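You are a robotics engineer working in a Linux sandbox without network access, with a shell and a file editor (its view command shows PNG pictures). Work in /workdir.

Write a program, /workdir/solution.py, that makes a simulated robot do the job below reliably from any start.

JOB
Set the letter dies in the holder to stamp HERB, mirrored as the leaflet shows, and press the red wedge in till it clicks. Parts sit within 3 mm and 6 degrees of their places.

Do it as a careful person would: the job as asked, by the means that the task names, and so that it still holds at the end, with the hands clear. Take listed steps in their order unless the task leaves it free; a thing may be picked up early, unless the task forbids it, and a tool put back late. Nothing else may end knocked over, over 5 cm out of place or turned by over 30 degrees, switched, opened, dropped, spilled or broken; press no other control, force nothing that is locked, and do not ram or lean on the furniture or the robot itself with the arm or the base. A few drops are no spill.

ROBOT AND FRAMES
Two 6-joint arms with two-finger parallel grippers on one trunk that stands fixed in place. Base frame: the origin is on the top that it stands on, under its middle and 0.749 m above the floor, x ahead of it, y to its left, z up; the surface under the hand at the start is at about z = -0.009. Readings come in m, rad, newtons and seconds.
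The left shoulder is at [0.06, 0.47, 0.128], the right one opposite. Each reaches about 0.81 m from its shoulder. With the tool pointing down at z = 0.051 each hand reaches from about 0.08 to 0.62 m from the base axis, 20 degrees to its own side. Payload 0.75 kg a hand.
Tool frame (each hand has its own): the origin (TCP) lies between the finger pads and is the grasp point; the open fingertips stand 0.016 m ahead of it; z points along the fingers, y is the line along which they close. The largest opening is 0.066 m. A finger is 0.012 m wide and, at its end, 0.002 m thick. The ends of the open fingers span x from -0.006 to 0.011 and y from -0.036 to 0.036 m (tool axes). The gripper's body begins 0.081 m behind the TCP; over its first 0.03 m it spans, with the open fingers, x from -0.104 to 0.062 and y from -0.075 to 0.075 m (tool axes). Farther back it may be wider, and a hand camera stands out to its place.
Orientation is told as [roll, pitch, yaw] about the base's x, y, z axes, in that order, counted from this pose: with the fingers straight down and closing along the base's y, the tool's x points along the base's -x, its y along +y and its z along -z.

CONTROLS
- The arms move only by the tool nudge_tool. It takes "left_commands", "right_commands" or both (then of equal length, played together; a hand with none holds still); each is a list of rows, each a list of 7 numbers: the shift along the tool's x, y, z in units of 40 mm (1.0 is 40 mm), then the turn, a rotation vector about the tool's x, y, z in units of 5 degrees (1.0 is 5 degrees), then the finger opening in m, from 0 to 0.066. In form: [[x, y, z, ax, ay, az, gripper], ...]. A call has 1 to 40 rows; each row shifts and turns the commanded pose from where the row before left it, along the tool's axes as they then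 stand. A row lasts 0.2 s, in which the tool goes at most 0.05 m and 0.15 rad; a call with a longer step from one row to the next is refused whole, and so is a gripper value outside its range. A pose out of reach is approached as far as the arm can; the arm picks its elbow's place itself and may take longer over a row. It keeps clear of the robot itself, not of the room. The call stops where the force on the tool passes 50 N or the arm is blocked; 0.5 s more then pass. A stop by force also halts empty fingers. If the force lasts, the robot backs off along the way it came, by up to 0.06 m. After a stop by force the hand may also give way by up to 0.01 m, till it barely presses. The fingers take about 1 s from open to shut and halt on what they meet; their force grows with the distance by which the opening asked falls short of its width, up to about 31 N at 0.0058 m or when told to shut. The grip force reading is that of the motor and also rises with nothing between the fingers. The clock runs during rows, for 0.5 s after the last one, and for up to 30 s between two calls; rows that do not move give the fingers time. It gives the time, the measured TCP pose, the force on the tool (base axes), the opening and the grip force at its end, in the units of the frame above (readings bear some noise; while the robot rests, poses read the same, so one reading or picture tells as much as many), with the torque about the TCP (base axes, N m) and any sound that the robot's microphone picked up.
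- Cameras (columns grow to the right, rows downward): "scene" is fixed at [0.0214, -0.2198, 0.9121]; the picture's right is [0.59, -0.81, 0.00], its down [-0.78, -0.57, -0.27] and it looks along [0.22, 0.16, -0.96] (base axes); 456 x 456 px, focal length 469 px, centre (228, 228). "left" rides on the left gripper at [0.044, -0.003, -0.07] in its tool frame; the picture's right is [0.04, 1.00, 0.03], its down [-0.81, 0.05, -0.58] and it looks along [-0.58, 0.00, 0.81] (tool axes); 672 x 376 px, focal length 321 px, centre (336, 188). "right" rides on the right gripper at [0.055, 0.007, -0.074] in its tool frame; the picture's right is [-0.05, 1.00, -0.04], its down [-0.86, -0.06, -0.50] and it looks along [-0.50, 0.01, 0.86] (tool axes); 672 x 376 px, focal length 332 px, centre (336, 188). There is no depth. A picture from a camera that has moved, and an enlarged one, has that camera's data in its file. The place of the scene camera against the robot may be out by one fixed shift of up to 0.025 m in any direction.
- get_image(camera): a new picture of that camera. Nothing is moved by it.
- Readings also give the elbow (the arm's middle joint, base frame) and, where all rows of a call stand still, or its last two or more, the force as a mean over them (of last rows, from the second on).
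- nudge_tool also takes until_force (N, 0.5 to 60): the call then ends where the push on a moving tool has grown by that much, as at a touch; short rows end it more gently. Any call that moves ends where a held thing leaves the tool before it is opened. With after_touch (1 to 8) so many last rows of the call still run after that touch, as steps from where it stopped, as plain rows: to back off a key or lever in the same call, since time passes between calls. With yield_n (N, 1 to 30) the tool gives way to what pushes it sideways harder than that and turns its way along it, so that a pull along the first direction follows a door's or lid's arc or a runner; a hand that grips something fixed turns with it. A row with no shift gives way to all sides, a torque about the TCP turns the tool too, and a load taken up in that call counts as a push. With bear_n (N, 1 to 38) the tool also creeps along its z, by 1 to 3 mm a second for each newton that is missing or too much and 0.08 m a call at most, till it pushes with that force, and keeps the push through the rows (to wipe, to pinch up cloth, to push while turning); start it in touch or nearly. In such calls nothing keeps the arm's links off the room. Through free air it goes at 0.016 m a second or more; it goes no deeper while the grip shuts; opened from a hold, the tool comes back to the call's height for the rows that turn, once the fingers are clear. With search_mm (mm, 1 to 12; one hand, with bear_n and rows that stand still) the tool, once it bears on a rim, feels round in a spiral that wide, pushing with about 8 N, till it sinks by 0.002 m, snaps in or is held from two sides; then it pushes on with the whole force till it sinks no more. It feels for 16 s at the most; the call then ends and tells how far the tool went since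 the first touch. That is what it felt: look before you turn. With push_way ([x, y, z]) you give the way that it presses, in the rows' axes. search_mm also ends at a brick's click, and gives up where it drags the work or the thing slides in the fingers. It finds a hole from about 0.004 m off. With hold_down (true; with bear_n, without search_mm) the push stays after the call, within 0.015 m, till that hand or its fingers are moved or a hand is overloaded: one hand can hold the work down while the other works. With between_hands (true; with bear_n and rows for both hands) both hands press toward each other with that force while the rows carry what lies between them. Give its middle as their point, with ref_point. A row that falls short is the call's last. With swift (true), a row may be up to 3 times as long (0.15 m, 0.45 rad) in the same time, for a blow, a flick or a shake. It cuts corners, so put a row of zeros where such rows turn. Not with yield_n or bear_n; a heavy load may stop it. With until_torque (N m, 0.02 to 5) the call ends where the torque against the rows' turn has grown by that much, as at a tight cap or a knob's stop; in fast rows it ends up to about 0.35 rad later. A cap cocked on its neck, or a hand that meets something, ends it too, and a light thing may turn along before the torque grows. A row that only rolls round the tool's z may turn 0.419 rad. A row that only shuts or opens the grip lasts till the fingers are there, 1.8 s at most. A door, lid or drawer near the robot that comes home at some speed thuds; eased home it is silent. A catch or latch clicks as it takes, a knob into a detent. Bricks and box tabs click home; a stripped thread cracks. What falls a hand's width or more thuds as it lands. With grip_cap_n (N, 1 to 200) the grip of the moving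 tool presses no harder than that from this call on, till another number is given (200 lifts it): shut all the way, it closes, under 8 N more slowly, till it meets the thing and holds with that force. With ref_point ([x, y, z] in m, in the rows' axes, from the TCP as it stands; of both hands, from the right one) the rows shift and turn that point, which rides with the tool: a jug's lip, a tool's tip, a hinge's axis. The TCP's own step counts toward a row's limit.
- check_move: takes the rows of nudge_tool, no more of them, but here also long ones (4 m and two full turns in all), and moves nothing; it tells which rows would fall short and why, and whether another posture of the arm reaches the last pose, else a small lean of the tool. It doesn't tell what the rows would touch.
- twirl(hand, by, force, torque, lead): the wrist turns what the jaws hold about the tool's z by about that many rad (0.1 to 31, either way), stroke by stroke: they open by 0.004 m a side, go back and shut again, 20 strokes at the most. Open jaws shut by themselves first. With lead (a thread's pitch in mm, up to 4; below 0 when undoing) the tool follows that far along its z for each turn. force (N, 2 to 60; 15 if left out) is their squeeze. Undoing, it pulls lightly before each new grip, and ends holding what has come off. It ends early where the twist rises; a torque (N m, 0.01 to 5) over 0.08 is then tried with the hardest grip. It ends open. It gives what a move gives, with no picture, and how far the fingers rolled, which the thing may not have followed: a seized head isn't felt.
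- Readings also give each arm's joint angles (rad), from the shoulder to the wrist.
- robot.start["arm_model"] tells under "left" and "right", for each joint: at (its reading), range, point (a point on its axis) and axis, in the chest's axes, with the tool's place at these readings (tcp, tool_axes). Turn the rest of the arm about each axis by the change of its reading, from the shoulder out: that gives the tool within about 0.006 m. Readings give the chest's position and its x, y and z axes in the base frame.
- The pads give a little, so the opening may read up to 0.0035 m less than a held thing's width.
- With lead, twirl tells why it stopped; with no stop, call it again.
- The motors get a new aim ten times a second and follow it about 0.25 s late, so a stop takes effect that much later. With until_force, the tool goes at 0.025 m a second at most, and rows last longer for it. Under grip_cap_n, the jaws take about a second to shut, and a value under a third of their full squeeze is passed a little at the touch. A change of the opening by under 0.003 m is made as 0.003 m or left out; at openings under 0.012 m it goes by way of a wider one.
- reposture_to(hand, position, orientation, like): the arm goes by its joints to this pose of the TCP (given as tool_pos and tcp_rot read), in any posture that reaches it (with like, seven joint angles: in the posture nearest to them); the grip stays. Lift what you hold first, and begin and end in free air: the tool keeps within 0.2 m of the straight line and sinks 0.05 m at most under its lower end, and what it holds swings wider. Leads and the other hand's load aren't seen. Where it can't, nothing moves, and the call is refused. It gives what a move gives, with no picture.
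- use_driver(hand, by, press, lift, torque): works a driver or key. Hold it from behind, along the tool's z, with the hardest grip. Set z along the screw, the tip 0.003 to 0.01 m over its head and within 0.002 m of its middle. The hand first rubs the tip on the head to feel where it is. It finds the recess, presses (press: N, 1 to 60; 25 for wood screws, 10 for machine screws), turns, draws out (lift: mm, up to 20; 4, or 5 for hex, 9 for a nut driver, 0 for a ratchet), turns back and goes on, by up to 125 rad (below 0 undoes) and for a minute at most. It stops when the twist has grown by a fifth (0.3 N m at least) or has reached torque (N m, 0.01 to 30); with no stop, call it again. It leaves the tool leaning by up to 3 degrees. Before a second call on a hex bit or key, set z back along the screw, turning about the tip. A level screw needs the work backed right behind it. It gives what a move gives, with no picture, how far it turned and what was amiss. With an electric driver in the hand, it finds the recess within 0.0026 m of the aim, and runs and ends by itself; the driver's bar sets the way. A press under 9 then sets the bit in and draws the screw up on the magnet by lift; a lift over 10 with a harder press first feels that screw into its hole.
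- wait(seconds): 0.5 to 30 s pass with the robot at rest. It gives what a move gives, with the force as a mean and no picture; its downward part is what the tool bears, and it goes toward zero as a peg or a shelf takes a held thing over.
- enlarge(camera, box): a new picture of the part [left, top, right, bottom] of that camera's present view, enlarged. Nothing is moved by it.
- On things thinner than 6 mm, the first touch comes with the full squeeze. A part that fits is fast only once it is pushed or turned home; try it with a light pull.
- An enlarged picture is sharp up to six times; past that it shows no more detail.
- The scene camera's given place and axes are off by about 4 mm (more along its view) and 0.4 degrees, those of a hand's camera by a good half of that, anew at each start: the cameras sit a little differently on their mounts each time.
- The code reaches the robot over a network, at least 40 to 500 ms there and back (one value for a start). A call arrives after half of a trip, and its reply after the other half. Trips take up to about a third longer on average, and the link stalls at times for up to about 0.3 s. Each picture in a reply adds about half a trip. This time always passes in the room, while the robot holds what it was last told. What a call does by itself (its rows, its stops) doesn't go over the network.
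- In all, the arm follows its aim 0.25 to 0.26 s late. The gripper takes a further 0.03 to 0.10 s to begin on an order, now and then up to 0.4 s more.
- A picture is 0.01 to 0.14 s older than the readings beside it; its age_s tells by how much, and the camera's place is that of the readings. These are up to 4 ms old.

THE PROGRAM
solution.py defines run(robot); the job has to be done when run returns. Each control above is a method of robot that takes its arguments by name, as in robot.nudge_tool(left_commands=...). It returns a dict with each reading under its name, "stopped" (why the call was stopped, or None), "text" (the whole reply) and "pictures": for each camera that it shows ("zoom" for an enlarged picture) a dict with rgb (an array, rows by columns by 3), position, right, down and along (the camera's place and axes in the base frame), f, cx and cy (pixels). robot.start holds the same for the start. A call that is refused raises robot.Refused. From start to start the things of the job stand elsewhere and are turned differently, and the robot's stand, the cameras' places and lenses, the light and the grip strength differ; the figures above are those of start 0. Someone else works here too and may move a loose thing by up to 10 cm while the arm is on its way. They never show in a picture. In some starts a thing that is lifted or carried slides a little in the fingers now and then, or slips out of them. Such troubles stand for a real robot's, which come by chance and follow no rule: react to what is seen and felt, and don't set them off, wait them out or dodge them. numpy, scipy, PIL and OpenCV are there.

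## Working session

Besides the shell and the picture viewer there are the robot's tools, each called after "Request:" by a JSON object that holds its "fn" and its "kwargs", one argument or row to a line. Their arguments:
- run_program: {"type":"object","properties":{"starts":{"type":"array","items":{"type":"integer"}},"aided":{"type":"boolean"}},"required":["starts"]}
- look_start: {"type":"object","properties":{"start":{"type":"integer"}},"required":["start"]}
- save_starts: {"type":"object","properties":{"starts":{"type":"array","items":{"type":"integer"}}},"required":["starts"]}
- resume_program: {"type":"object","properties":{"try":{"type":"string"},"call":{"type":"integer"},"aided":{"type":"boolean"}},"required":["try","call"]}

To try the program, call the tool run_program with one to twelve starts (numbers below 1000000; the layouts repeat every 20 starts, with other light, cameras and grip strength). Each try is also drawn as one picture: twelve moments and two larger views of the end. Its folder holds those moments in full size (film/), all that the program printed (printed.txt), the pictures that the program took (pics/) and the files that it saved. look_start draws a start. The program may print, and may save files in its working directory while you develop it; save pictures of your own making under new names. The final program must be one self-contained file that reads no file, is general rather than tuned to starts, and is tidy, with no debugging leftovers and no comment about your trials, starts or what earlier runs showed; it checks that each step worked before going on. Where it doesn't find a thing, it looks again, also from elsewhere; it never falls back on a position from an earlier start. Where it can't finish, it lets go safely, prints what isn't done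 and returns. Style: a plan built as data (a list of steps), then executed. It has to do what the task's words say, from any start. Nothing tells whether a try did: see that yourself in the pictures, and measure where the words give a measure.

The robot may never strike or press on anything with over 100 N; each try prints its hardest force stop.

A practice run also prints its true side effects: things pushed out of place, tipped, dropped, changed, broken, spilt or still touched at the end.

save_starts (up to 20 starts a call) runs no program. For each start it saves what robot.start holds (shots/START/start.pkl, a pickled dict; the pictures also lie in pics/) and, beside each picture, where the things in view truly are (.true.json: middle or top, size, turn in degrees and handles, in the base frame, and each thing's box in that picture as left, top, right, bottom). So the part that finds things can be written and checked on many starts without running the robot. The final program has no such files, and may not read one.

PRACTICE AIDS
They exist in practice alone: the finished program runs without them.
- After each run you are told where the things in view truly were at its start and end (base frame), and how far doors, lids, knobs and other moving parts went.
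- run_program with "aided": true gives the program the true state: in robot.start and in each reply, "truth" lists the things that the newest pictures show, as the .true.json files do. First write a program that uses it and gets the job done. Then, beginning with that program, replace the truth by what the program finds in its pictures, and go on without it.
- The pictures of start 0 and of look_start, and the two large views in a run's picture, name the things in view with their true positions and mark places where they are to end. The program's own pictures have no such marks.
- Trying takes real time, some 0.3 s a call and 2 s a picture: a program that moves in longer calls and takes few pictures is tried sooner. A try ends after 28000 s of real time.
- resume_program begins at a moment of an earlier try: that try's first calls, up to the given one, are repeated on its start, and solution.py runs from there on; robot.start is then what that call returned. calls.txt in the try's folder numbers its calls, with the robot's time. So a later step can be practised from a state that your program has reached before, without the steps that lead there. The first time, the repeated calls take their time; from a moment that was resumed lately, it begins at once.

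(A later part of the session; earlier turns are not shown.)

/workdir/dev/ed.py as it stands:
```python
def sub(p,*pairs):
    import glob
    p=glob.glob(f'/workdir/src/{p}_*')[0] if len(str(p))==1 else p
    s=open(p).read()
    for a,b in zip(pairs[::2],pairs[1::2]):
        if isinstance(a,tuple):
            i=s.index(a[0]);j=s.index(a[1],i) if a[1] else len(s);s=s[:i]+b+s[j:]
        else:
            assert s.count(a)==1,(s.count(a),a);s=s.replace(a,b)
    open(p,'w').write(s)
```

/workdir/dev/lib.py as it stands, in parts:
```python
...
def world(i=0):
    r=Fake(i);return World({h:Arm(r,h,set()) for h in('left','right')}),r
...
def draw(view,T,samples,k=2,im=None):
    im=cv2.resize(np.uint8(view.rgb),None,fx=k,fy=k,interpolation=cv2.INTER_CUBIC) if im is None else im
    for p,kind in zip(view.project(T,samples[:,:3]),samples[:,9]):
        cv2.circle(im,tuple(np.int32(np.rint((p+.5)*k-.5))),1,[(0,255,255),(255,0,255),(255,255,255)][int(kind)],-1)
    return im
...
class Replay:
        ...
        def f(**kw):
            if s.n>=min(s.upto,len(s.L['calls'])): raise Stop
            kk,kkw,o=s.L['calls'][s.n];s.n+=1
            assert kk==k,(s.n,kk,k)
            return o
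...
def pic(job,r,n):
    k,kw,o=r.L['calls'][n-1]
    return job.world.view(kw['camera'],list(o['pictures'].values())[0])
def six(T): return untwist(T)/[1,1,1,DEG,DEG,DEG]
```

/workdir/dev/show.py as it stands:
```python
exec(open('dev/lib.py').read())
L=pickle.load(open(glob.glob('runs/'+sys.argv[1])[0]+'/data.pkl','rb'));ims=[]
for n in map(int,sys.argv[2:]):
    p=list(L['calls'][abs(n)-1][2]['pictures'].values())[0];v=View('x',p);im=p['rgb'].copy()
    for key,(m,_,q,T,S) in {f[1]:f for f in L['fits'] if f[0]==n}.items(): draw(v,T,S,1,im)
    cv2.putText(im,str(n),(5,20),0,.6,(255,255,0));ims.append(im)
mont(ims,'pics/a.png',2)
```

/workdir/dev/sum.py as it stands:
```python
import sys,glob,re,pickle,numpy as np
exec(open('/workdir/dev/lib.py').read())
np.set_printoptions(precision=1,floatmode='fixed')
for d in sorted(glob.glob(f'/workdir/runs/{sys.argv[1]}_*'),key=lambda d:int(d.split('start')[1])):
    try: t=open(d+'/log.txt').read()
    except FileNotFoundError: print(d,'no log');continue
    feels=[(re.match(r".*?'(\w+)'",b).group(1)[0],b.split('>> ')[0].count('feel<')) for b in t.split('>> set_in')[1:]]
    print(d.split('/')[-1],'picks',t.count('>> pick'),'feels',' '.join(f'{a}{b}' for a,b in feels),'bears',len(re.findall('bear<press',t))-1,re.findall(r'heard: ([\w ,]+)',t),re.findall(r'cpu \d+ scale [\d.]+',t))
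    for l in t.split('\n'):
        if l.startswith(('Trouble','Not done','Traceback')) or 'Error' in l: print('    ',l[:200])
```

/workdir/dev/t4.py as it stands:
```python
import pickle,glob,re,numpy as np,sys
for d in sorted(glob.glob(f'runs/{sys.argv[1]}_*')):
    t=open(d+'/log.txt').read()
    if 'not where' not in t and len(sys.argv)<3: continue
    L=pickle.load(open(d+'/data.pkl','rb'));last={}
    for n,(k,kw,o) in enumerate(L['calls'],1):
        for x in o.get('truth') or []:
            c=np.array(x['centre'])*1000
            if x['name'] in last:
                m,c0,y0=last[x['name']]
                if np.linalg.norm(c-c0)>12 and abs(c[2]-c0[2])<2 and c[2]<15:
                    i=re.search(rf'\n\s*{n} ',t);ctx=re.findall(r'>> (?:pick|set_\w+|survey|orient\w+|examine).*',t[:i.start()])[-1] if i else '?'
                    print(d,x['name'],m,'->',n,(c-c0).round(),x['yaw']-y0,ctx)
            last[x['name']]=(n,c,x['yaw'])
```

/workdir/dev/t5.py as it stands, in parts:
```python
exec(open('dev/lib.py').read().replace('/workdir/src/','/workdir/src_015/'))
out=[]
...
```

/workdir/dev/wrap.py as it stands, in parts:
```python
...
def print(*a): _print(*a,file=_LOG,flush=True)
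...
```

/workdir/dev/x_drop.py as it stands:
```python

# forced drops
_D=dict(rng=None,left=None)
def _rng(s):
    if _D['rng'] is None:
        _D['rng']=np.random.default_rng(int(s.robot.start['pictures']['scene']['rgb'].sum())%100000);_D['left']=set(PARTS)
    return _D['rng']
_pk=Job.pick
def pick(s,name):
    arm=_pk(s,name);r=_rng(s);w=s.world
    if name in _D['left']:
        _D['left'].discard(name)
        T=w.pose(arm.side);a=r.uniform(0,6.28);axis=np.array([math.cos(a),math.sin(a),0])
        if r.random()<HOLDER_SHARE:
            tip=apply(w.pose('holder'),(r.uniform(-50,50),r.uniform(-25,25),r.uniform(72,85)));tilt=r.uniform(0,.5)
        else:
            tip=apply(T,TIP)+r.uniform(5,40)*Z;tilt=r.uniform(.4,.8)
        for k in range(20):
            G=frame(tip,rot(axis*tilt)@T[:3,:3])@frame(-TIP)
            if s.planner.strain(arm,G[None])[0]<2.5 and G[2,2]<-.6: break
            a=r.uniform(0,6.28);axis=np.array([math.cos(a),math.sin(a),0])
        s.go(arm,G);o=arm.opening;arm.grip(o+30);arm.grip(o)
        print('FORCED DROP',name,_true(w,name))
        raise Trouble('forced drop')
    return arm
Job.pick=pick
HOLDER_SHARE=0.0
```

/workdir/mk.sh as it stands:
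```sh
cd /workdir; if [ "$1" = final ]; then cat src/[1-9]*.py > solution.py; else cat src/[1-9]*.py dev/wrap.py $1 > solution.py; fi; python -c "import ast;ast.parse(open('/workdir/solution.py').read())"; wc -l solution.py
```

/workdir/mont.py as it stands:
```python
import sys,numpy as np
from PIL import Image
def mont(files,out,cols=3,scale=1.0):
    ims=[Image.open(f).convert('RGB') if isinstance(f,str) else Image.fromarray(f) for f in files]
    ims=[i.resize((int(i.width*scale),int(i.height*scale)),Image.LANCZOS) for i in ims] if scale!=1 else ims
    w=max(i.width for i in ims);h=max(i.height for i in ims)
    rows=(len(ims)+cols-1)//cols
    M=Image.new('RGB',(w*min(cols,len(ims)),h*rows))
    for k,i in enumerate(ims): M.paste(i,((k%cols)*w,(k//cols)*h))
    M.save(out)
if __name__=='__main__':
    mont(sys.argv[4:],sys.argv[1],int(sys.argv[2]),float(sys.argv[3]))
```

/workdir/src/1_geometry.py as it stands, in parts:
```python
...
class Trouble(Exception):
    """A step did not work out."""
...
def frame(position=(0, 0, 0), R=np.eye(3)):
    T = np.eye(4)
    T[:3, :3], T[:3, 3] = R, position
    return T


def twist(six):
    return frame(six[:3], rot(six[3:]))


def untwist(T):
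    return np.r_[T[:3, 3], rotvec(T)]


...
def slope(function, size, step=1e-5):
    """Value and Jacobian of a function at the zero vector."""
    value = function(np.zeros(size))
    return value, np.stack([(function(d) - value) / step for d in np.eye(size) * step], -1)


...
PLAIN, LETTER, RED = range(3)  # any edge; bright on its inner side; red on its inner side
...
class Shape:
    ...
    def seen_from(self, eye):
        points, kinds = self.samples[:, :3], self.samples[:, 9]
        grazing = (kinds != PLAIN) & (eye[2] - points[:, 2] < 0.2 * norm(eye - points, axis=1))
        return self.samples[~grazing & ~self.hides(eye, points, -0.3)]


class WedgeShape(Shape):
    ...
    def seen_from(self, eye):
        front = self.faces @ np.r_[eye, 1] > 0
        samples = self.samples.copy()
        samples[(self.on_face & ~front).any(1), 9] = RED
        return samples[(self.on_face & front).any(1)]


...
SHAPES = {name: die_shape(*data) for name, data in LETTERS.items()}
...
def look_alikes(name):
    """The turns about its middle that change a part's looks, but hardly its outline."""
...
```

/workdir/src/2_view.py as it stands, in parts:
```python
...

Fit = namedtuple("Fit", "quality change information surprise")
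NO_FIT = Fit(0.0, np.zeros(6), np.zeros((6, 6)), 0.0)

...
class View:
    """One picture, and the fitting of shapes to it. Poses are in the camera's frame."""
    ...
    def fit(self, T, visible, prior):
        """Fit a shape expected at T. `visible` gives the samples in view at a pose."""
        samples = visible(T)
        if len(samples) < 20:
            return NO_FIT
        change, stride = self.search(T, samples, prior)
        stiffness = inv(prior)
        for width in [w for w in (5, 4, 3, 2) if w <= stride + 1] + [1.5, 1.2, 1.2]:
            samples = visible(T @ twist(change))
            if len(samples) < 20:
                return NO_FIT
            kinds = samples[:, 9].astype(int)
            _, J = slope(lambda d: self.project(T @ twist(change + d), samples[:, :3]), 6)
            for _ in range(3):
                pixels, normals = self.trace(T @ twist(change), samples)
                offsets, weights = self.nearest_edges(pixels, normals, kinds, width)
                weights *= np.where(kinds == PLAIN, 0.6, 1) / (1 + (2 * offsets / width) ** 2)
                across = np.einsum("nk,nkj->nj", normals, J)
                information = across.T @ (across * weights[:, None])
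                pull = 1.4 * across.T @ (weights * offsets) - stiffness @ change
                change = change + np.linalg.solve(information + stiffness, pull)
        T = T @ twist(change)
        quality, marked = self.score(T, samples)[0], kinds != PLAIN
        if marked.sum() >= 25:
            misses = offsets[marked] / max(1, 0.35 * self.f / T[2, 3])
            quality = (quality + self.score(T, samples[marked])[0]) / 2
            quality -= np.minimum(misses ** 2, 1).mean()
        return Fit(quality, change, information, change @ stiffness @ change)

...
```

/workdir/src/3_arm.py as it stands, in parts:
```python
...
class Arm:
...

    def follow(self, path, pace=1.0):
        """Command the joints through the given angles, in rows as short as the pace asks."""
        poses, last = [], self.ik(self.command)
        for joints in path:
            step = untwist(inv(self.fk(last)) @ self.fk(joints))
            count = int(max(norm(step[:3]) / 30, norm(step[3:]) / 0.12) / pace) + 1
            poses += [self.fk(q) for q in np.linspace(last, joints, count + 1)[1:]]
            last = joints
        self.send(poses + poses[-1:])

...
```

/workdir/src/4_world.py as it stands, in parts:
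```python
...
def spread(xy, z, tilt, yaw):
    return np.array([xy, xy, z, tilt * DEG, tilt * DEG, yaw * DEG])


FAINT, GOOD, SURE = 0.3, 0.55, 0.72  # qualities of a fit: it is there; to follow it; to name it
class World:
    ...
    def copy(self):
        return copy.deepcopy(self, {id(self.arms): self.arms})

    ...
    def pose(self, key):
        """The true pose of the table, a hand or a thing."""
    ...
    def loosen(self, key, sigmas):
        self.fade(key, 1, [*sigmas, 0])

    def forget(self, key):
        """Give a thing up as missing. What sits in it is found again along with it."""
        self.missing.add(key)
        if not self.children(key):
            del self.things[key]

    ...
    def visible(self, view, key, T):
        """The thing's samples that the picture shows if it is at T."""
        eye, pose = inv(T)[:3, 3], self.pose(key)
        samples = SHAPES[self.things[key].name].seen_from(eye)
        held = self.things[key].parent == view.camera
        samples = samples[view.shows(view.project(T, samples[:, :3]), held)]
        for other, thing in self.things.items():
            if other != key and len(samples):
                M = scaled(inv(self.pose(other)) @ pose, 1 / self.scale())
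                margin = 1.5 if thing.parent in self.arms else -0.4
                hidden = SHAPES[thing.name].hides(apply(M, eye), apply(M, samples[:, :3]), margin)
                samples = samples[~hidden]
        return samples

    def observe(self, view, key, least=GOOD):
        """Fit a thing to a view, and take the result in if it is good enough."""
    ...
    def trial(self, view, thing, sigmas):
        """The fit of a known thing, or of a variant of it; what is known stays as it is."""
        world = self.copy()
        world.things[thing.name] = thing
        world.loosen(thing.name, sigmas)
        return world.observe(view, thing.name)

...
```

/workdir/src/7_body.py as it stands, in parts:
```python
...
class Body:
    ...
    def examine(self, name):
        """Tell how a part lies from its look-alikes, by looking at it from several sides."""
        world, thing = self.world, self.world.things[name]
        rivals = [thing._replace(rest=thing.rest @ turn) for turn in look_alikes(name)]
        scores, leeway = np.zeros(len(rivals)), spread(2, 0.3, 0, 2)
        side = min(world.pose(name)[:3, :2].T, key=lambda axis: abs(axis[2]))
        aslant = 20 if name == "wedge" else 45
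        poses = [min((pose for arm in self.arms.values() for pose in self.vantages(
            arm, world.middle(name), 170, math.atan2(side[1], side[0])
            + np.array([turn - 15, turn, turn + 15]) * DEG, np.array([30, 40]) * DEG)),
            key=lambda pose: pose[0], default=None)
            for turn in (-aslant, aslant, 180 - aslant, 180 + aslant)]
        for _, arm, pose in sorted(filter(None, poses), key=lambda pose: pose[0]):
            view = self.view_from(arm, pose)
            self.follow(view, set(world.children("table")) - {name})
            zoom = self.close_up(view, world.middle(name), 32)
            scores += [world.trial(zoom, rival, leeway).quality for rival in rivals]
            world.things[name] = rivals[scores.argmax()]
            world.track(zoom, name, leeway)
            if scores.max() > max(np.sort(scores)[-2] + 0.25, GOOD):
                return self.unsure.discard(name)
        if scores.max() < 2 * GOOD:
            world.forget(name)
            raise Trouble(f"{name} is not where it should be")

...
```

```bash
cd /workdir && python dev/show.py 017_start5 51 -51 54 -54; for s in 6 16 18; do echo; awk '/FORCED/{f=1} f' runs/017_start$s/log.txt | grep  "fit . [BR] \|Trou\|>> [ep]\|choose" | cut -c1-70 | head -24; done
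```

```text
Trouble: forced drop
   45 fit s R 0.78 [-0.0  0.2 -0.2  0.0  0.0  0.1] 
   46 fit s B 0.95 [ 1.7 -0.8  0.5  3.3 -0.0  0.0] 
>> examine ['B']
   49 fit l B 0.94 [-0.1  0.2  2.7 -0.6  0.4 -0.2] 
   52 fit r R 0.83 [-0.1 -1.0 -0.2  0.1  0.2 -0.1] 
   53 fit r B 0.17 [-0.4 -0.1  2.2 -0.4  0.0 -0.1] 
>> pick ['B']
  = choose_grasp right y[0.0 1.0 0.0] z[-1.0  0.0 -0.0]
   56 fit r B 0.67 [-0.8 -0.3  1.8  0.0  0.5  0.0] 
Trouble: B is not where it should be
   60 fit s R 0.78 [-0.0  0.2 -0.2  0.0  0.0  0.2] 
   61 fit s B 0.95 [-1.4  0.6  0.3 -3.1  0.0  0.0] 
>> examine ['B']
   64 fit l B 0.95 [-0.3 -0.4  1.4  0.2 -0.3 -0.2] 
   67 fit r R 0.84 [-0.1 -0.8 -0.2  0.1  0.2 -0.1] 
   68 fit r B 0.19 [-0.4  0.1  1.9 -0.4  0.1 -0.1] 
>> pick ['B']
  = choose_grasp right y[0.0 1.0 0.0] z[-1.0  0.0 -0.0]
   71 fit r B 0.02 [-1.2 -0.2  1.6 -0.0  0.5 -0.0] 
Trouble: B is not where it should be
   75 fit s R 0.78 [-0.0  0.2 -0.2  0.0  0.0  0.1] 
   76 fit s B 0.95 [ 1.3 -0.5  0.1  3.0 -0.0  0.1] 
>> examine ['B']

Trouble: forced drop
   59 fit s R 0.63 [-0.0  0.0  0.0 -0.0  0.0 -0.0] 
   62 fit s B 0.94 [-0.4  0.4  0.6 -0.1  0.0 -2.4] 
>> pick ['B']
  = choose_grasp left y[0.0 1.0 0.0] z[ 0.5  0.0 -0.9]
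   65 fit l B 0.95 [-0.2  1.7  1.1  0.2 -0.2  0.1] 
   69 fit l B 0.91 [ 0.3  0.2 -0.2 -0.0 -0.1 -0.1] 
   76 fit l B 0.85 [ 0.3  0.5  0.3 -0.0 -0.3  0.2] rel[-24.1 177.7   7
  = choose_target seat [276.2 -35.7  12.4] up[0.0 0.0 1.0]
   93 fit l B 0.82 [-0.5 -0.0  0.4 -0.0 -0.1  0.0] rel[-0.3 -0.0  0.0 
   93 fit l B 0.82 [-0.1 -0.0  0.2 -0.0 -0.1 -0.0] rel[-0.3 -0.0  0.0 
>> pick ['R']
  = choose_grasp right y[-0.0 -1.0 -0.0] z[-0.3  0.0 -1.0]
   97 fit r R 0.94 [-0.5  0.2 -0.6 -0.3 -0.2 -0.1] 
   100 fit r R 0.92 [-0.1  0.2 -0.1 -0.1  0.1  0.2] 
   104 fit r R 0.89 [ 0.3  0.3  0.1 -0.3 -0.0  0.1] rel[  81.8 -121.5 
Trouble: forced drop
   116 fit s R 0.94 [-0.7 -1.0  1.4  0.1  3.9 -0.0] 
>> examine ['R']
   119 fit r R 0.89 [-0.9  0.1  2.8  0.2  0.9 -0.1] 
   122 fit r R 0.90 [ 0.8 -0.2  0.8  0.0 -0.6  0.1] 
   125 fit r R 0.24 [-0.5 -0.1  0.4 -0.3  0.1 -0.4] 
>> pick ['R']
  = choose_grasp right y[-1.0 -0.0 -0.0] z[ 0.0  1.0 -0.0]

Trouble: forced drop
   62 fit s R 0.47 [-0.7 -0.6 -0.3  0.0 -0.1  0.1] 
   63 fit s B 0.80 [ 5.3 -6.0  3.1 -0.4 -0.4  1.2] 
>> examine ['B']
   65 fit l R 0.92 [-0.1  0.1 -0.0 -0.0  0.0  0.2] 
   66 fit l B 0.77 [ 4.5 -6.5  3.4  1.2  0.8 -0.2] 
   70 fit r B 0.85 [ 0.5 -0.2 -0.0 -0.5  0.9 -0.2] 
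>> pick ['B']
  = choose_grasp right y[1.0 0.0 0.0] z[ 0.0 -1.0  0.3]
   73 fit r B 0.86 [ 0.5  0.0  0.9  0.0  0.2 -0.3] 
   76 fit r B 0.83 [ 0.2 -0.2 -0.1 -0.3  0.0 -0.1] 
   81 fit r B 0.83 [ 0.6 -0.5  1.0 -0.6  0.1 -0.1] rel[  97.7   43.4  
  = choose_target table [ 187.9 -102.2    7.7] up[-0.0  1.0  0.0]
   83 fit r R 0.87 [-0.4  0.1  0.4  0.1 -0.1  0.2] 
>> examine ['B']
   91 fit l R 0.87 [ 0.0 -0.3 -0.2  0.1  0.0 -0.1] 
   92 fit l B 0.90 [ 1.6 -0.3  3.4 -0.1  1.0 -0.2] 
   95 fit r R 0.87 [-0.5  0.0  0.3 -0.1 -0.0  0.1] 
   96 fit r B 0.42 [ 0.7  0.2 -0.3 -0.1  0.1 -0.1] 
   98 fit r R 0.62 [-0.2  0.3  0.2  0.1 -0.0  0.0] 
   99 fit r B 0.61 [-0.7  1.0  0.0  0.1 -0.1  0.2] 
   103 fit r B 0.93 [-1.8  0.8  1.5 -0.2  1.2 -0.6] 
>> pick ['B']
  = choose_grasp right y[-1.0 -0.0 -0.0] z[ 0.0 -1.0 -0.0]
```

View /workdir/pics/a.png

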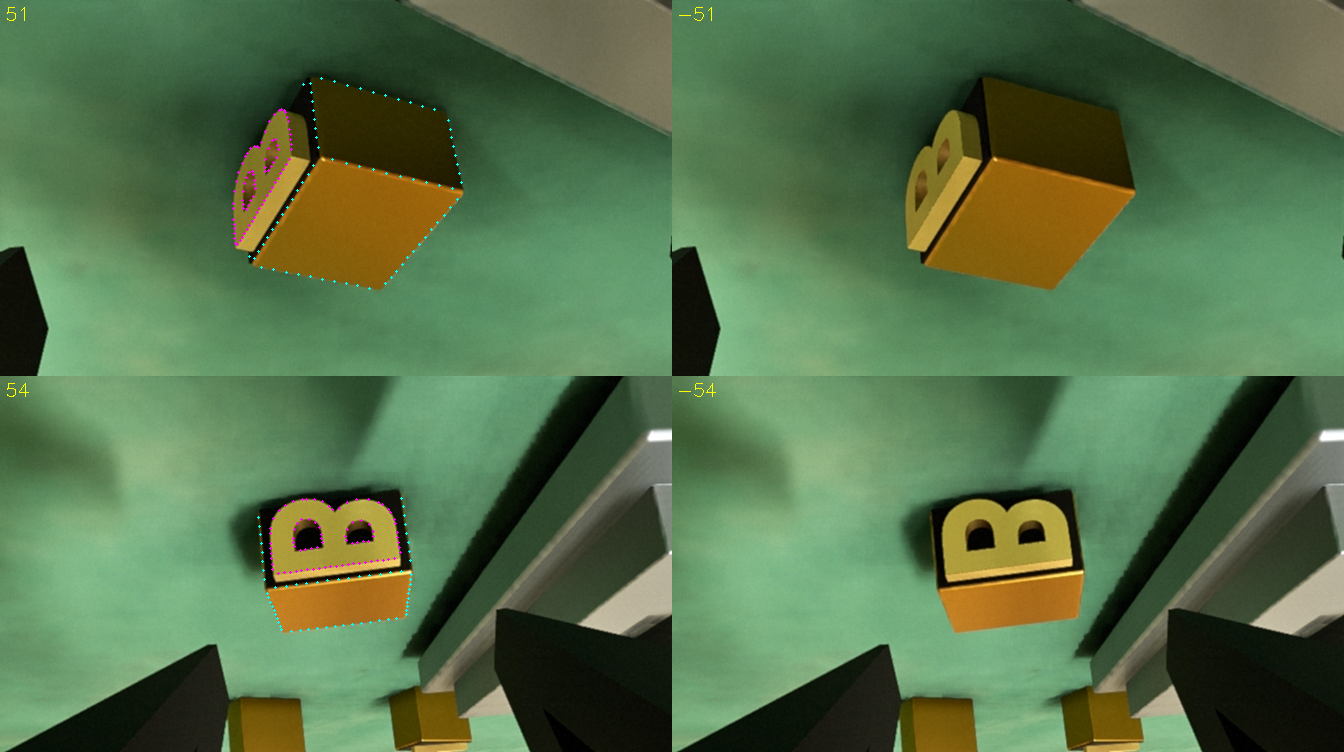

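```bash
cd /workdir && cat > dev/t6.py <<'EOF'
exec(open('dev/lib.py').read())
np.set_printoptions(precision=2,floatmode='fixed')
ims=[]
for run,name,ns in (('017_start5','B',(44,47,51,54,69)),('017_start6','B',(46,49,53,56)),('017_start16','R',(116,119,122,125,128)),('017_start18','B',(63,66,70,73,92,96,99,103,106))):
    L=pickle.load(open(f'runs/{run}/data.pkl','rb'))
    for n in ns:
        fs=[f for f in L['fits'] if f[0]==n and f[1]==name]
        if not fs: print(n,'none');continue
        T0=fs[-1][3];v=View('x',list(L['calls'][n-1][2]['pictures'].values())[0]);s=f'{run[9:]} {n}'
        for mode in ('plain','flank','drop'):
            def vis(T):
                eye=inv(T)[:3,3];S=SHAPES[name].seen_from(eye).copy()
                fl=(S[:,9]==LETTER)&((S[:,6:9]*(eye-S[:,:3])).sum(1)<0)
                if (v.read@T)[2,2]<.8:
                    if mode=='plain': S[:,9]=PLAIN
                    elif mode=='flank': S[fl,9]=PLAIN
                    else: S=S[~fl];S[:,9]=PLAIN
                return S
            M=frame(SHAPES[name].middle);A=slope(lambda d:untwist(M@twist(d)@inv(M)),6)[1]
            q=np.array([v.fit(T0@V,vis,A@np.diag(spread(1.5,1.5,1,1)**2)@A.T).quality for V in look_alikes(name)])
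            s+=f' | {q[0]:.2f} {np.sort(q[1:])[::-1][:7]}'.replace('0.','.')
        print(s);ims.append(cv2.resize(draw(v,T0,fs[-1][4],1),(448,250)))
mont(ims,'pics/a.png',4)
EOF
python dev/t6.py
```

```text
5 44 | .89 [.89 .86 .86 .70 .70 .57 .52] | .89 [ .89  .86  .86  .70  .70  .04 -.05] | .89 [.89 .86 .86 .70 .70 .62 .61]
5 47 | .95 [.95 .67 .67 .57 .56 .49 .40] | .95 [ .95  .67  .67  .17  .12  .08 -.07] | .95 [.95 .78 .78 .67 .67 .55 .47]
5 51 | .93 [.80 .80 .71 .59 .59 .41 .39] | .82 [ .80  .80  .59  .59  .14  .03 -.03] | .95 [.83 .80 .80 .59 .59 .54 .38]
5 54 | .97 [.94 .94 .67 .67 .67 .67 .65] | .95 [ .94  .94  .67  .67  .67  .67 -.07] | .98 [.94 .94 .75 .67 .67 .67 .67]
5 69 | .92 [.92 .62 .62 .59 .52 .51 .49] | .92 [ .92  .62  .62  .10 -.02 -.11 -.14] | .92 [.92 .72 .70 .66 .62 .62 .46]
6 46 | .95 [.95 .93 .93 .76 .76 .54 .48] | .95 [ .95  .93  .93  .76  .76 -.00 -.11] | .95 [.95 .93 .93 .76 .76 .72 .60]
6 49 | .94 [.94 .65 .65 .50 .49 .48 .48] | .94 [ .94  .65  .65  .13  .01 -.11 -.20] | .94 [.94 .66 .65 .65 .63 .63 .58]
6 53 | .93 [.81 .81 .67 .64 .64 .45 .45] | .85 [ .81  .81  .64  .64  .04 -.08 -.11] | .93 [.81 .81 .81 .64 .64 .47 .45]
6 56 | .94 [.93 .93 .74 .64 .64 .62 .62] | .94 [.93 .93 .72 .64 .64 .62 .62] | .87 [.93 .93 .80 .64 .64 .62 .62]
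16 116 | -.03 [ .01  .00 -.01 -.01 -.03 -.03 -.03] | -.03 [-.01 -.01 -.03 -.03 -.03 -.21 -.33] | -.03 [ .01  .00 -.01 -.01 -.03 -.03 -.03]
16 119 | .89 [.89 .64 .64 .54 .46 .17 .16] | .89 [ .89  .64  .64  .17  .16 -.12 -.36] | .89 [.89 .72 .64 .64 .64 .17 .16]
16 122 | .90 [ .90  .62  .62  .57  .42  .01 -.11] | .90 [ .90  .62  .62  .01 -.11 -.17 -.38] | .90 [ .90  .75  .62  .62  .61  .01 -.11]
16 125 | .88 [.82 .82 .67 .48 .48 .24 .17] | .38 [ .82  .82  .48  .48  .24  .17 -.06] | .94 [.82 .82 .72 .48 .48 .24 .17]
16 128 | .93 [ .93  .85  .85  .53  .40 -.12 -.28] | .93 [ .93  .85  .85 -.12 -.27 -.28 -.33] | .93 [ .93  .85  .85  .71  .47 -.12 -.28]
18 63 | .80 [ .82  .80  .68  .68  .64  .02 -.24] | .80 [ .80  .68  .68  .02 -.14 -.24 -.39] | .80 [ .81  .80  .68  .68  .68  .02 -.24]
18 66 | .76 [ .76  .74  .60  .60  .50  .10 -.06] | .76 [ .76  .60  .60  .47  .10  .02 -.06] | .76 [ .76  .75  .66  .60  .60  .10 -.06]
18 70 | .80 [.81 .80 .58 .58 .52 .20 .09] | .80 [ .80  .58  .58  .38  .20  .09 -.09] | .80 [.82 .80 .61 .58 .58 .20 .09]
18 73 | .83 [ .83  .72  .71  .71  .50 -.45 -.45] | .83 [ .83  .71  .71  .34 -.25 -.45 -.45] | .83 [ .83  .74  .71  .71  .54 -.45 -.45]
18 92 | .90 [.90 .50 .50 .49 .43 .22 .22] | .90 [ .90  .50  .50  .22  .22 -.06 -.08] | .90 [.90 .64 .63 .50 .50 .22 .22]
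18 96 | .89 [.86 .86 .64 .64 .58 .25 .23] | .79 [ .86  .86  .64  .64  .25  .23 -.09] | .92 [.86 .86 .68 .64 .64 .25 .23]
18 99 | .75 [.92 .77 .77 .75 .63 .16 .02] | .75 [.87 .77 .77 .75 .16 .05 .02] | .75 [.96 .78 .77 .77 .75 .16 .02]
18 103 | .93 [.93 .62 .62 .47 .44 .19 .01] | .93 [ .93  .62  .62  .19  .01 -.06 -.18] | .93 [.93 .62 .62 .61 .60 .19 .01]
18 106 | .85 [ .88  .88  .69  .69  .66 -.29 -.37] | .35 [ .88  .88  .69  .69  .08 -.29 -.37] | .92 [ .88  .88  .72  .69  .69 -.29 -.37]
```

View /workdir/pics/a.png

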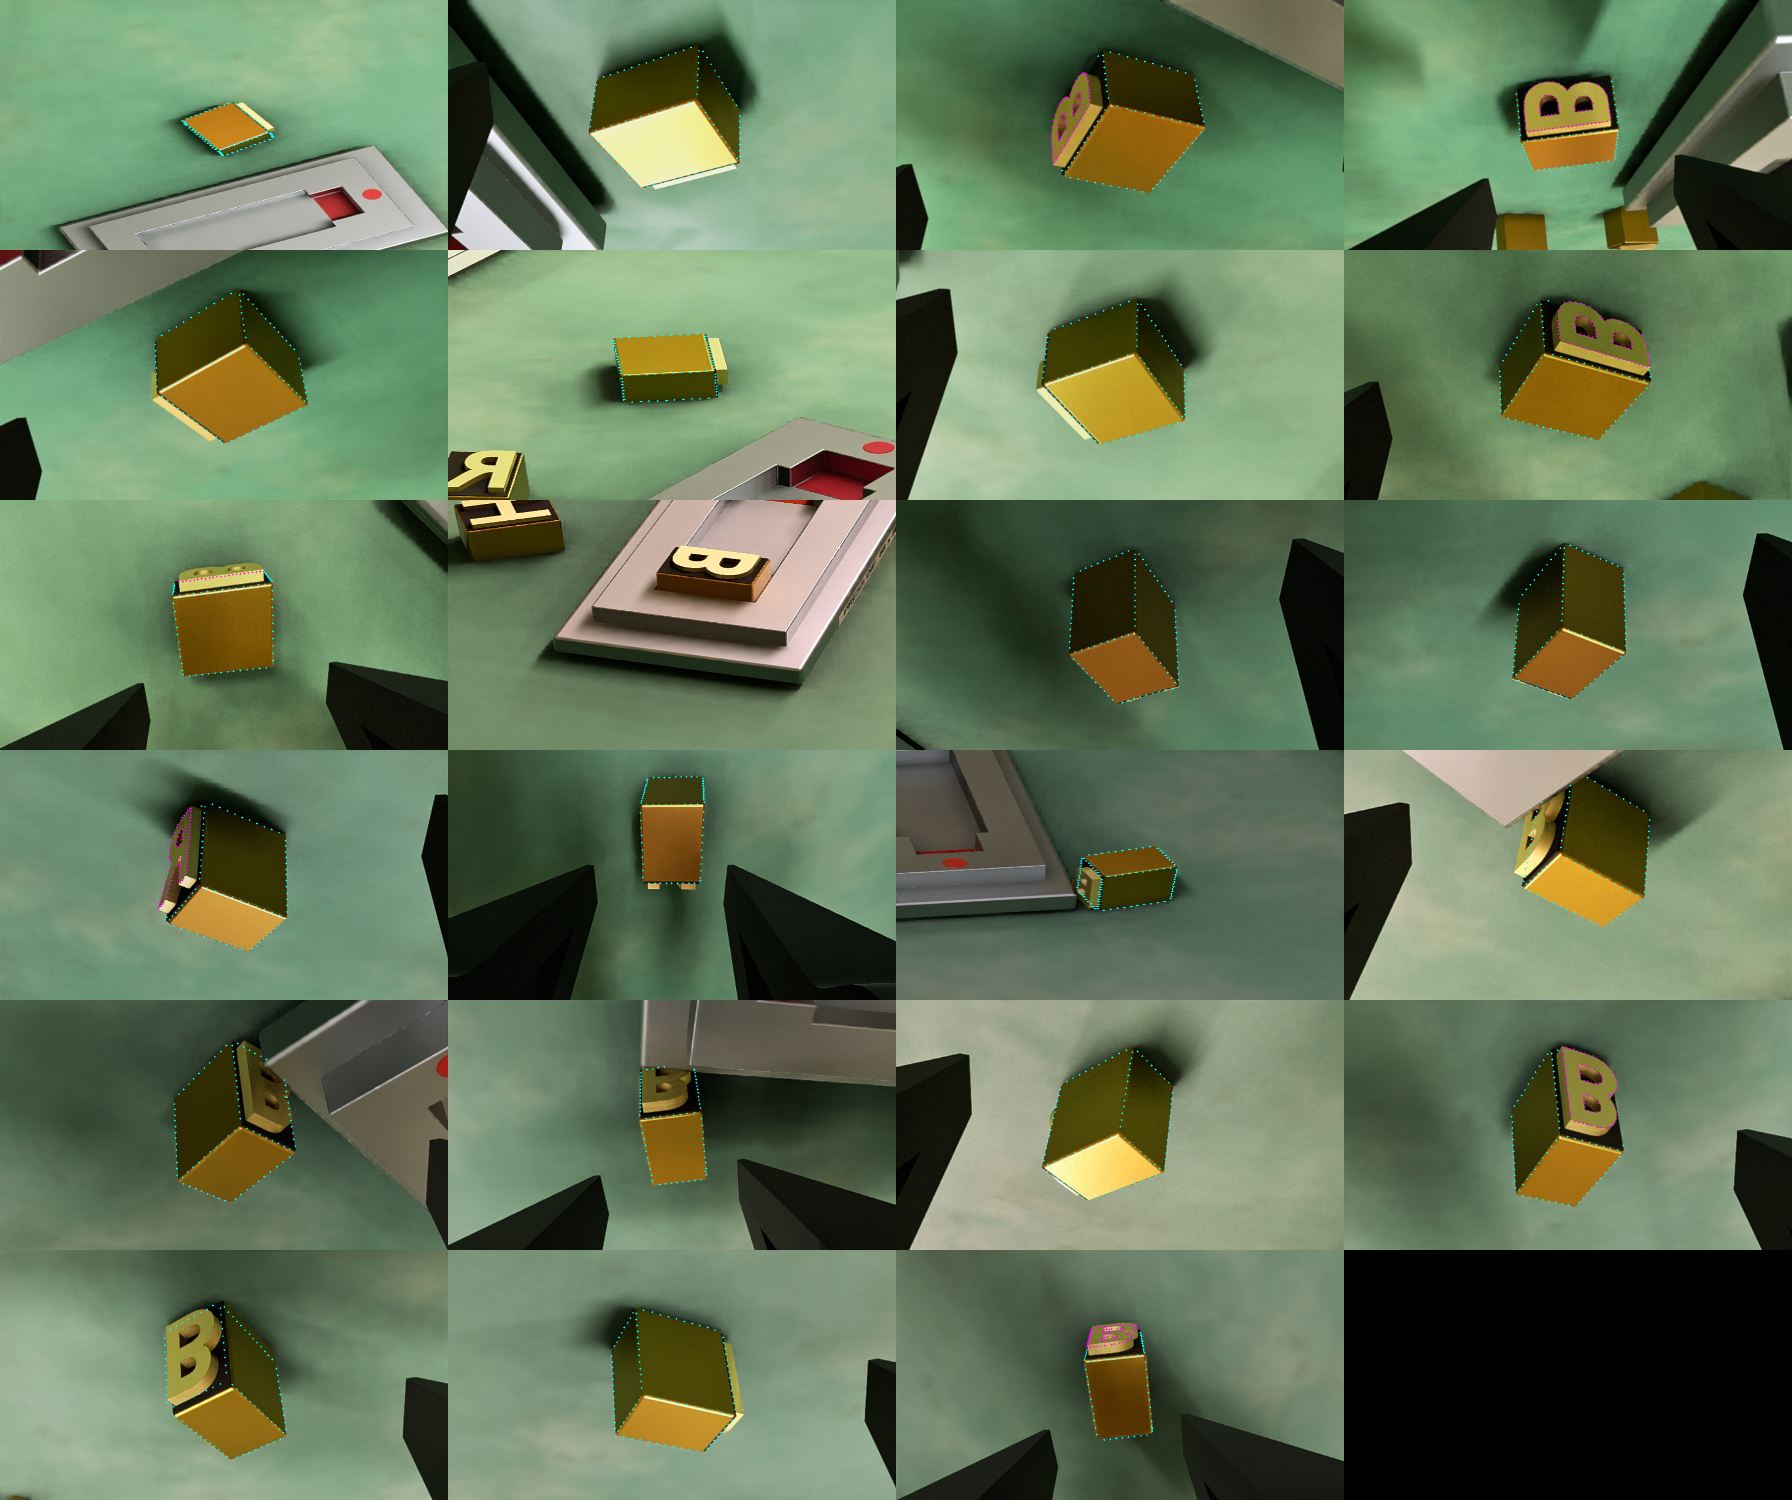

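```bash
cd /workdir && cat > /tmp/e.py <<'EOF'
exec(open('/workdir/dev/ed.py').read())
sub(2,'"quality change information surprise")\nNO_FIT = Fit(0.0, np.zeros(6), np.zeros((6, 6)), 0.0)','"quality change information surprise samples")\nNO_FIT = Fit(0.0, np.zeros(6), np.zeros((6, 6)), 0.0, 0)',
'change @ stiffness @ change)','change @ stiffness @ change, len(samples))')
sub(4,'''        for other, thing in self.things.items():
            if other != key''','''        if pose[2, 2] < 0.95:  # a letter outshines its flanks only while it faces upward
            samples[samples[:, 9] == LETTER, 9] = PLAIN
        for other, thing in self.things.items():
            if other != key''')
sub(7,('            scores += [world.trial','    def follow'),'''            fits = [world.trial(zoom, rival, leeway) for rival in rivals]
            scores += [(fit.quality - GOOD) * fit.samples for fit in fits]
            world.things[name] = rivals[scores.argmax()]
            world.loosen(name, leeway)
            world.observe(zoom, name)
            if scores.max() > max(np.sort(scores)[-2], 0) + 22:
                return self.unsure.discard(name)
        if scores.max() < 0:
            world.forget(name)
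            raise Trouble(f"{name} is not where it should be")

''')
EOF
python /tmp/e.py; sh mk.sh dev/x_drop.py
```

```text
1607 solution.py
```

Request:
{"fn": "run_program", "kwargs": {
  "starts": [5,6,16,18],
  "aided": true
}}

```text
start 5: the program ran to its end; ended at 1259 s after 542 calls; force stops 0; side effects: none; picture: runs/018_start5/film.png
truly, at the start (base frame, m): letter b die middle [0.323, 0.08, 0.011], turned 152.0 degrees; letter r die middle [0.303, -0.16, 0.011], turned -59.0 degrees; letter e die middle [0.246, -0.115, 0.011], turned 54.0 degrees; letter h die middle [0.115, -0.116, 0.011], turned -79.0 degrees; locking wedge middle [0.391, -0.155, 0.004], turned 115.0 degrees; die holder middle [0.24, 0.054, 0.011], turned -67.0 degrees; leaflet middle [0.569, -0.002, 0.12], turned -90.0 degrees; letter s die middle [0.276, 0.209, 0.011], turned 88.0 degrees; letter l die middle [0.32, -0.213, 0.011], turned -99.0 degrees; letter a die middle [0.204, 0.186, 0.011], turned -91.0 degrees; herb soap bar middle [0.399, 0.411, 0.015], turned -21.0 degrees
truly, at the end (base frame, m): letter b die middle [0.226, 0.087, 0.027], turned -67.0 degrees; letter r die middle [0.233, 0.07, 0.027], turned -67.0 degrees; letter e die middle [0.241, 0.053, 0.027], turned -67.0 degrees; letter h die middle [0.248, 0.034, 0.027], turned -67.0 degrees; locking wedge middle [0.383, -0.136, 0.007], turned 22.0 degrees; herb soap bar middle [0.399, 0.411, 0.015], turned -21.0 degrees; letter l die middle [0.319, -0.214, 0.011], turned -97.0 degrees; letter s die middle [0.276, 0.209, 0.011], turned 88.0 degrees; letter a die middle [0.204, 0.186, 0.011], turned -91.0 degrees

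start 6: the program ran to its end; ended at 793 s after 372 calls; force stops 0; side effects: none; picture: runs/018_start6/film.png
truly, at the start (base frame, m): letter b die middle [0.347, -0.069, 0.007], turned 47.0 degrees; letter r die middle [0.316, 0.003, 0.007], turned -144.0 degrees; letter e die middle [0.181, 0.118, 0.007], turned -175.0 degrees; letter h die middle [0.375, 0.067, 0.007], turned 141.0 degrees; locking wedge middle [0.293, -0.259, 0.0], turned -173.0 degrees; letter s die middle [0.318, 0.233, 0.007], turned 108.0 degrees; letter l die middle [0.228, -0.263, 0.007], turned -69.0 degrees; letter a die middle [0.19, 0.208, 0.007], turned -51.0 degrees; leaflet middle [0.533, 0.041, 0.126], turned -75.0 degrees; die holder middle [0.251, -0.013, 0.007], turned -79.0 degrees; herb soap bar middle [0.363, 0.299, 0.011], turned -42.0 degrees
truly, at the end (base frame, m): letter b die middle [0.245, 0.021, 0.022], turned -79.0 degrees; letter r die middle [0.249, 0.003, 0.022], turned -79.0 degrees; letter e die middle [0.252, -0.014, 0.022], turned -78.0 degrees; letter h die middle [0.256, -0.031, 0.022], turned 102.0 degrees; locking wedge middle [0.259, -0.049, 0.021], turned -79.0 degrees; herb soap bar middle [0.363, 0.299, 0.011], turned -42.0 degrees; letter l die middle [0.228, -0.263, 0.007], turned -69.0 degrees; letter s die middle [0.318, 0.233, 0.007], turned 108.0 degrees; letter a die middle [0.19, 0.208, 0.007], turned -51.0 degrees

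start 16: the program ran to its end; ended at 154 s after 78 calls; force stops 0; side effects: none; picture: runs/018_start16/film.png
truly, at the start (base frame, m): letter b die middle [0.448, -0.117, 0.01], turned -43.0 degrees; letter r die middle [0.142, -0.117, 0.01], turned 127.0 degrees; letter e die middle [0.263, -0.231, 0.01], turned -4.0 degrees; letter h die middle [0.344, -0.073, 0.01], turned -66.0 degrees; locking wedge middle [0.423, -0.257, 0.003], turned -170.0 degrees; die holder middle [0.272, -0.068, 0.009], turned -99.0 degrees; letter a die middle [0.295, 0.104, 0.01], turned -143.0 degrees; letter s die middle [0.404, 0.131, 0.011], turned 67.0 degrees; letter l die middle [0.229, -0.305, 0.01], turned -60.0 degrees; leaflet middle [0.585, -0.168, 0.132], turned -97.0 degrees; herb soap bar middle [0.531, 0.279, 0.014], turned -99.0 degrees
truly, at the end (base frame, m): letter b die middle [0.456, -0.057, 0.005], turned 90.0 degrees; letter r die middle [0.142, -0.117, 0.01], turned 127.0 degrees; letter e die middle [0.263, -0.231, 0.01], turned -4.0 degrees; letter h die middle [0.344, -0.073, 0.01], turned -66.0 degrees; locking wedge middle [0.423, -0.257, 0.003], turned -170.0 degrees; letter l die middle [0.229, -0.305, 0.01], turned -60.0 degrees; letter s die middle [0.404, 0.131, 0.011], turned 67.0 degrees; letter a die middle [0.295, 0.104, 0.01], turned -143.0 degrees; leaflet middle [0.585, -0.168, 0.132], turned -97.0 degrees

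start 18: the program ran to its end; ended at 888 s after 462 calls; force stops 0; side effects: none; picture: runs/018_start18/film.png
truly, at the start (base frame, m): letter b die middle [0.435, 0.074, 0.008], turned -83.0 degrees; letter r die middle [0.302, -0.127, 0.008], turned -108.0 degrees; letter e die middle [0.258, 0.194, 0.008], turned 55.0 degrees; letter h die middle [0.33, 0.183, 0.008], turned -111.0 degrees; locking wedge middle [0.417, -0.209, 0.001], turned 18.0 degrees; letter l die middle [0.352, -0.215, 0.009], turned -56.0 degrees; letter a die middle [0.273, 0.24, 0.009], turned -133.0 degrees; die holder middle [0.335, 0.053, 0.008], turned -92.0 degrees; letter s die middle [0.373, 0.316, 0.009], turned 81.0 degrees; leaflet middle [0.607, -0.036, 0.131], turned -84.0 degrees; herb soap bar middle [0.44, 0.436, 0.012], turned -134.0 degrees
truly, at the end (base frame, m): letter b die middle [0.336, 0.088, 0.024], turned -92.0 degrees; letter r die middle [0.336, 0.07, 0.024], turned -92.0 degrees; letter e die middle [0.335, 0.052, 0.024], turned -92.0 degrees; letter h die middle [0.334, 0.034, 0.024], turned -92.0 degrees; locking wedge middle [0.334, 0.016, 0.022], turned -93.0 degrees; herb soap bar middle [0.44, 0.436, 0.012], turned -134.0 degrees; letter s die middle [0.373, 0.316, 0.009], turned 81.0 degrees; letter a die middle [0.273, 0.24, 0.009], turned -133.0 degrees; letter l die middle [0.352, -0.215, 0.009], turned -56.0 degrees
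```

```bash
cd /workdir; python dev/sum.py 018 | uniq -c | cut -c1-150; tail -32 runs/018_start16/log.txt | cut -c1-170; awk '/FORCED DROP wedge/{f=1} f' runs/018_start5/log.txt | grep -v "fit . \(holder\|[ASLREHB]\) " | cut -c1-170 | head -40
```

```text
      1 018_start5 picks 17 feels B6 R6 E6 H6 bears -1 [] ['cpu 107 scale 1.039']
      1      Trouble: B is not where it should be
      2      Trouble: forced drop
      7      Trouble: R is not where it should be
      3      Trouble: forced drop
      1      Not done: insert wedge
      1      Not done: press wedge
      1      Not done: inspect 
      1 018_start6 picks 14 feels B6 R6 E6 H6 w5 bears 2 ['snap'] ['cpu 67 scale 0.994']
      1      Trouble: B is not where it should be
      5      Trouble: forced drop
      1 018_start16 picks 13 feels  bears -1 [] ['cpu 37 scale 0.973']
      1      Trouble: B is not where it should be
      1      Trouble: forced drop
     11      Trouble: there is no way to take hold of B
      1      Not done: insert B
      1      Not done: insert R
      1      Not done: insert E
      1      Not done: insert H
      1      Not done: insert wedge
      1      Not done: press wedge
      1      Not done: inspect 
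      1 018_start18 picks 17 feels B6 R6 E6 H8 w7 bears 2 ['snap'] ['cpu 83 scale 1.014']
      5      Trouble: forced drop
!! TROUBLE in insert there is no way to take hold of B
Trouble: there is no way to take hold of B
>> recover []
>> insert ['B']
>> pick ['B']
!! TROUBLE in choose_grasp there is no way to take hold of B
!! TROUBLE in pick there is no way to take hold of B
!! TROUBLE in insert there is no way to take hold of B
Trouble: there is no way to take hold of B
>> recover []
>> insert ['B']
>> pick ['B']
!! TROUBLE in choose_grasp there is no way to take hold of B
!! TROUBLE in pick there is no way to take hold of B
!! TROUBLE in insert there is no way to take hold of B
Trouble: there is no way to take hold of B
>> recover []
>> insert ['B']
>> pick ['B']
!! TROUBLE in choose_grasp there is no way to take hold of B
!! TROUBLE in pick there is no way to take hold of B
!! TROUBLE in insert there is no way to take hold of B
Trouble: there is no way to take hold of B
>> recover []
Not done: insert B
Not done: insert R
Not done: insert E
Not done: insert H
Not done: insert wedge
Not done: press wedge
Not done: inspect 
cpu 37 scale 0.973 [array([-0.6,  0.0,  0.0,  0.8,  1.3,  0.5]), array([ 0.8, -0.0,  0.1, -1.2, -0.5, -1.4])]
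FORCED DROP wedge  TRUE mid[192.3  57.4 -18.2] 89.0 90
!! TROUBLE in insert forced drop
Trouble: forced drop
>> recover []
539 r grip<recover 4 F [ 0.4  0.4 -0.6] w14.0  ('wedge',) [198.8  58.1  31.6  18.7 112.2  20.2]  TRUE mid[192.3  57.4 -18.2] 89.0 90
540 r bear<let_go 5 F [-1.7 -0.3 -0.4] w14.0   [ 389.2 -156.8   40.3] 
541 r grip<let_go 4 F [ 0.6  1.1 -1.5] w26.9   [ 390.7 -157.2   40.5] 
542 r travel<park 31 F [ 0.2 -0.1 -4.0] w26.9   [ 272.3 -469.8  205.4] 
Not done: insert wedge
Not done: press wedge
Not done: inspect 
cpu 107 scale 1.039 [array([-1.6, -0.2,  0.3,  2.0,  2.1, -1.1]), array([ 0.9, -0.2, -0.1,  0.2, -1.6,  1.0])]
```

```bash
cd /workdir && awk '/FORCED DROP R/{f=1} f' runs/018_start5/log.txt | grep -v "fit . \(holder\|[ASLEHB]\|wedge\) \|travel\|let_go\|TROUBLE" | cut -c1-150 | head -50; for s in 5 6 16; do grep -m1 -B8 "Trouble: B is not" runs/018_start$s/log.txt | cut -c1-130; done; python dev/t4.py 018 | head -20
```

```text
FORCED DROP R  TRUE mid[269.2 -19.2 -21.1] -171.0 90
Trouble: forced drop
>> recover []
138 r grip<recover 4 F [0.3 0.6 2.7] w21.8  ('R',) [244.5 -24.7  15.2   2.0 -23.9   7.2]  TRUE mid[269.2 -19.2 -21.1] -171.0 90
>> insert ['R']
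>> scan []
  = identify L 0.23 [ 312.9 -179.2] up[0.0 0.0 1.0]
  = identify R 0.74 [ 313.6 -181.8] up[ 0.7  0.3 -0.7]
   145 fit s R 0.74 [  0.4   0.0   2.5  -1.7 -12.8   2.4] 
>> examine ['R']
   148 fit r R 0.20 [  3.8 -15.7  -5.8  -2.0   3.9  -5.0] 
   151 fit r R 0.46 [-7.8 -1.3  3.9 -4.4  2.8  8.7] 
   155 fit r R 0.28 [-14.4  12.6   5.6  -7.4  -2.5   3.2] 
   159 fit r R 0.35 [-5.6 -2.6  6.1  5.8  1.4 -5.5] 
Trouble: R is not where it should be
>> recover []
>> insert ['R']
>> scan []
  = identify L 0.20 [ 312.7 -179.8] up[0.0 0.0 1.0]
  = identify R 0.74 [ 313.4 -182.3] up[ 0.7  0.3 -0.7]
   164 fit s R 0.74 [  0.9  -0.0   1.8  -1.6 -12.8   2.5] 
>> examine ['R']
   167 fit r R 0.23 [-5.6  7.5 19.9  2.4  5.2 -4.6] 
   170 fit r R 0.45 [-8.1 -1.4  2.9 -4.1  2.5  8.7] 
   174 fit r R 0.28 [-14.0  13.0   5.8  -7.2  -2.3   3.1] 
   178 fit r R 0.34 [-7.0 -1.4  7.3  5.5  2.4 -5.4] 
Trouble: R is not where it should be
>> recover []
>> insert ['R']
>> scan []
  = identify L 0.22 [ 312.7 -179.7] up[0.0 0.0 1.0]
  = identify R 0.74 [ 313.4 -182.2] up[ 0.7  0.3 -0.7]
   181 fit s R 0.74 [  1.1  -0.0   1.7  -1.6 -12.9   2.5] 
>> examine ['R']
   184 fit r R 0.23 [-4.2 17.4 -4.8  1.4 -3.0 -5.1] 
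   187 fit r R 0.47 [ 8.2  1.2  3.9  4.1 -2.7  8.8] 
   191 fit r R 0.36 [-13.5   3.8 -16.0  -6.8   2.3   2.5] 
   195 fit r R 0.34 [ 5.7  2.8  6.5 -5.6 -1.6 -5.0] 
Trouble: R is not where it should be
>> recover []
>> insert ['R']
>> scan []
  = identify L 0.20 [ 312.6 -179.7] up[0.0 0.0 1.0]
  = identify R 0.74 [ 311.5 -183.8] up[ 0.5 -0.3 -0.8]
   198 fit s R 0.74 [  1.4  -0.6   3.1  -3.8 -14.6  -0.5] 
>> examine ['R']
   201 fit r R 0.31 [-1.7 -4.1 15.9 -4.0  0.1  6.5] 
   204 fit r R 0.33 [ 0.5  0.4 13.7 -4.5  0.1  8.3] 
   208 fit r R 0.31 [-9.8  3.0  2.1  2.8 -0.3 -7.3] 
   212 fit r R 0.26 [-10.1   4.0   1.2  -2.7  -4.3   4.5] 
   26 fit l B 0.93 [-0.2 -0.4  0.4 -0.1  0.0  0.4] 
>> insert ['B']
>> pick ['B']
  = choose_grasp left y[0.0 1.0 0.0] z[ 0.0  0.0 -1.0]
27 l travel<pick 34 F [ 0.8 -2.8  3.0] w42.1   [321.3  78.3  61.9] 
   29 fit l B -0.29 [ 0.2  1.1  0.1  0.1 -0.1  0.1] 
!! TROUBLE in pick B is not where it should be
!! TROUBLE in insert B is not where it should be
Trouble: B is not where it should be
>> insert ['B']
>> pick ['B']
  = choose_grasp right y[0.0 1.0 0.0] z[ 0.0  0.0 -1.0]
25 l travel<park 22 F [-0.1 -0.5 -4.2] w66.0   [274.8 470.3 204.8] 
26 r travel<pick 21 F [0.6 0.2 3.3] w40.0   [345.9 -67.3  55.9] 
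   28 fit r B -0.34 [ 0.9  2.9  0.5  0.3 -0.1 -0.1] 
!! TROUBLE in pick B is not where it should be
!! TROUBLE in insert B is not where it should be
Trouble: B is not where it should be
>> insert ['B']
>> pick ['B']
  = choose_grasp right y[-0.0 -1.0 -0.0] z[ 0.3  0.0 -1.0]
30 l travel<park 24 F [ 0.8 -0.4 -2.2] w66.0   [275.7 470.1 206.3] 
31 r travel<pick 34 F [1.1 1.1 2.8] w40.0   [ 436.1 -109.7   59.7] 
   33 fit r B -0.28 [ 3.3  3.1  0.5  0.3 -0.3  0.2] 
!! TROUBLE in pick B is not where it should be
!! TROUBLE in insert B is not where it should be
Trouble: B is not where it should be
runs/018_start16 letter b die 30 -> 31 [23. 57.  0.] 0.0 >> pick ['B']
runs/018_start5 letter b die 26 -> 27 [ 39. -35.   0.] -3.0 >> pick ['B']
runs/018_start6 letter b die 25 -> 26 [-28. -67.   0.] 1.0 >> pick ['B']
```

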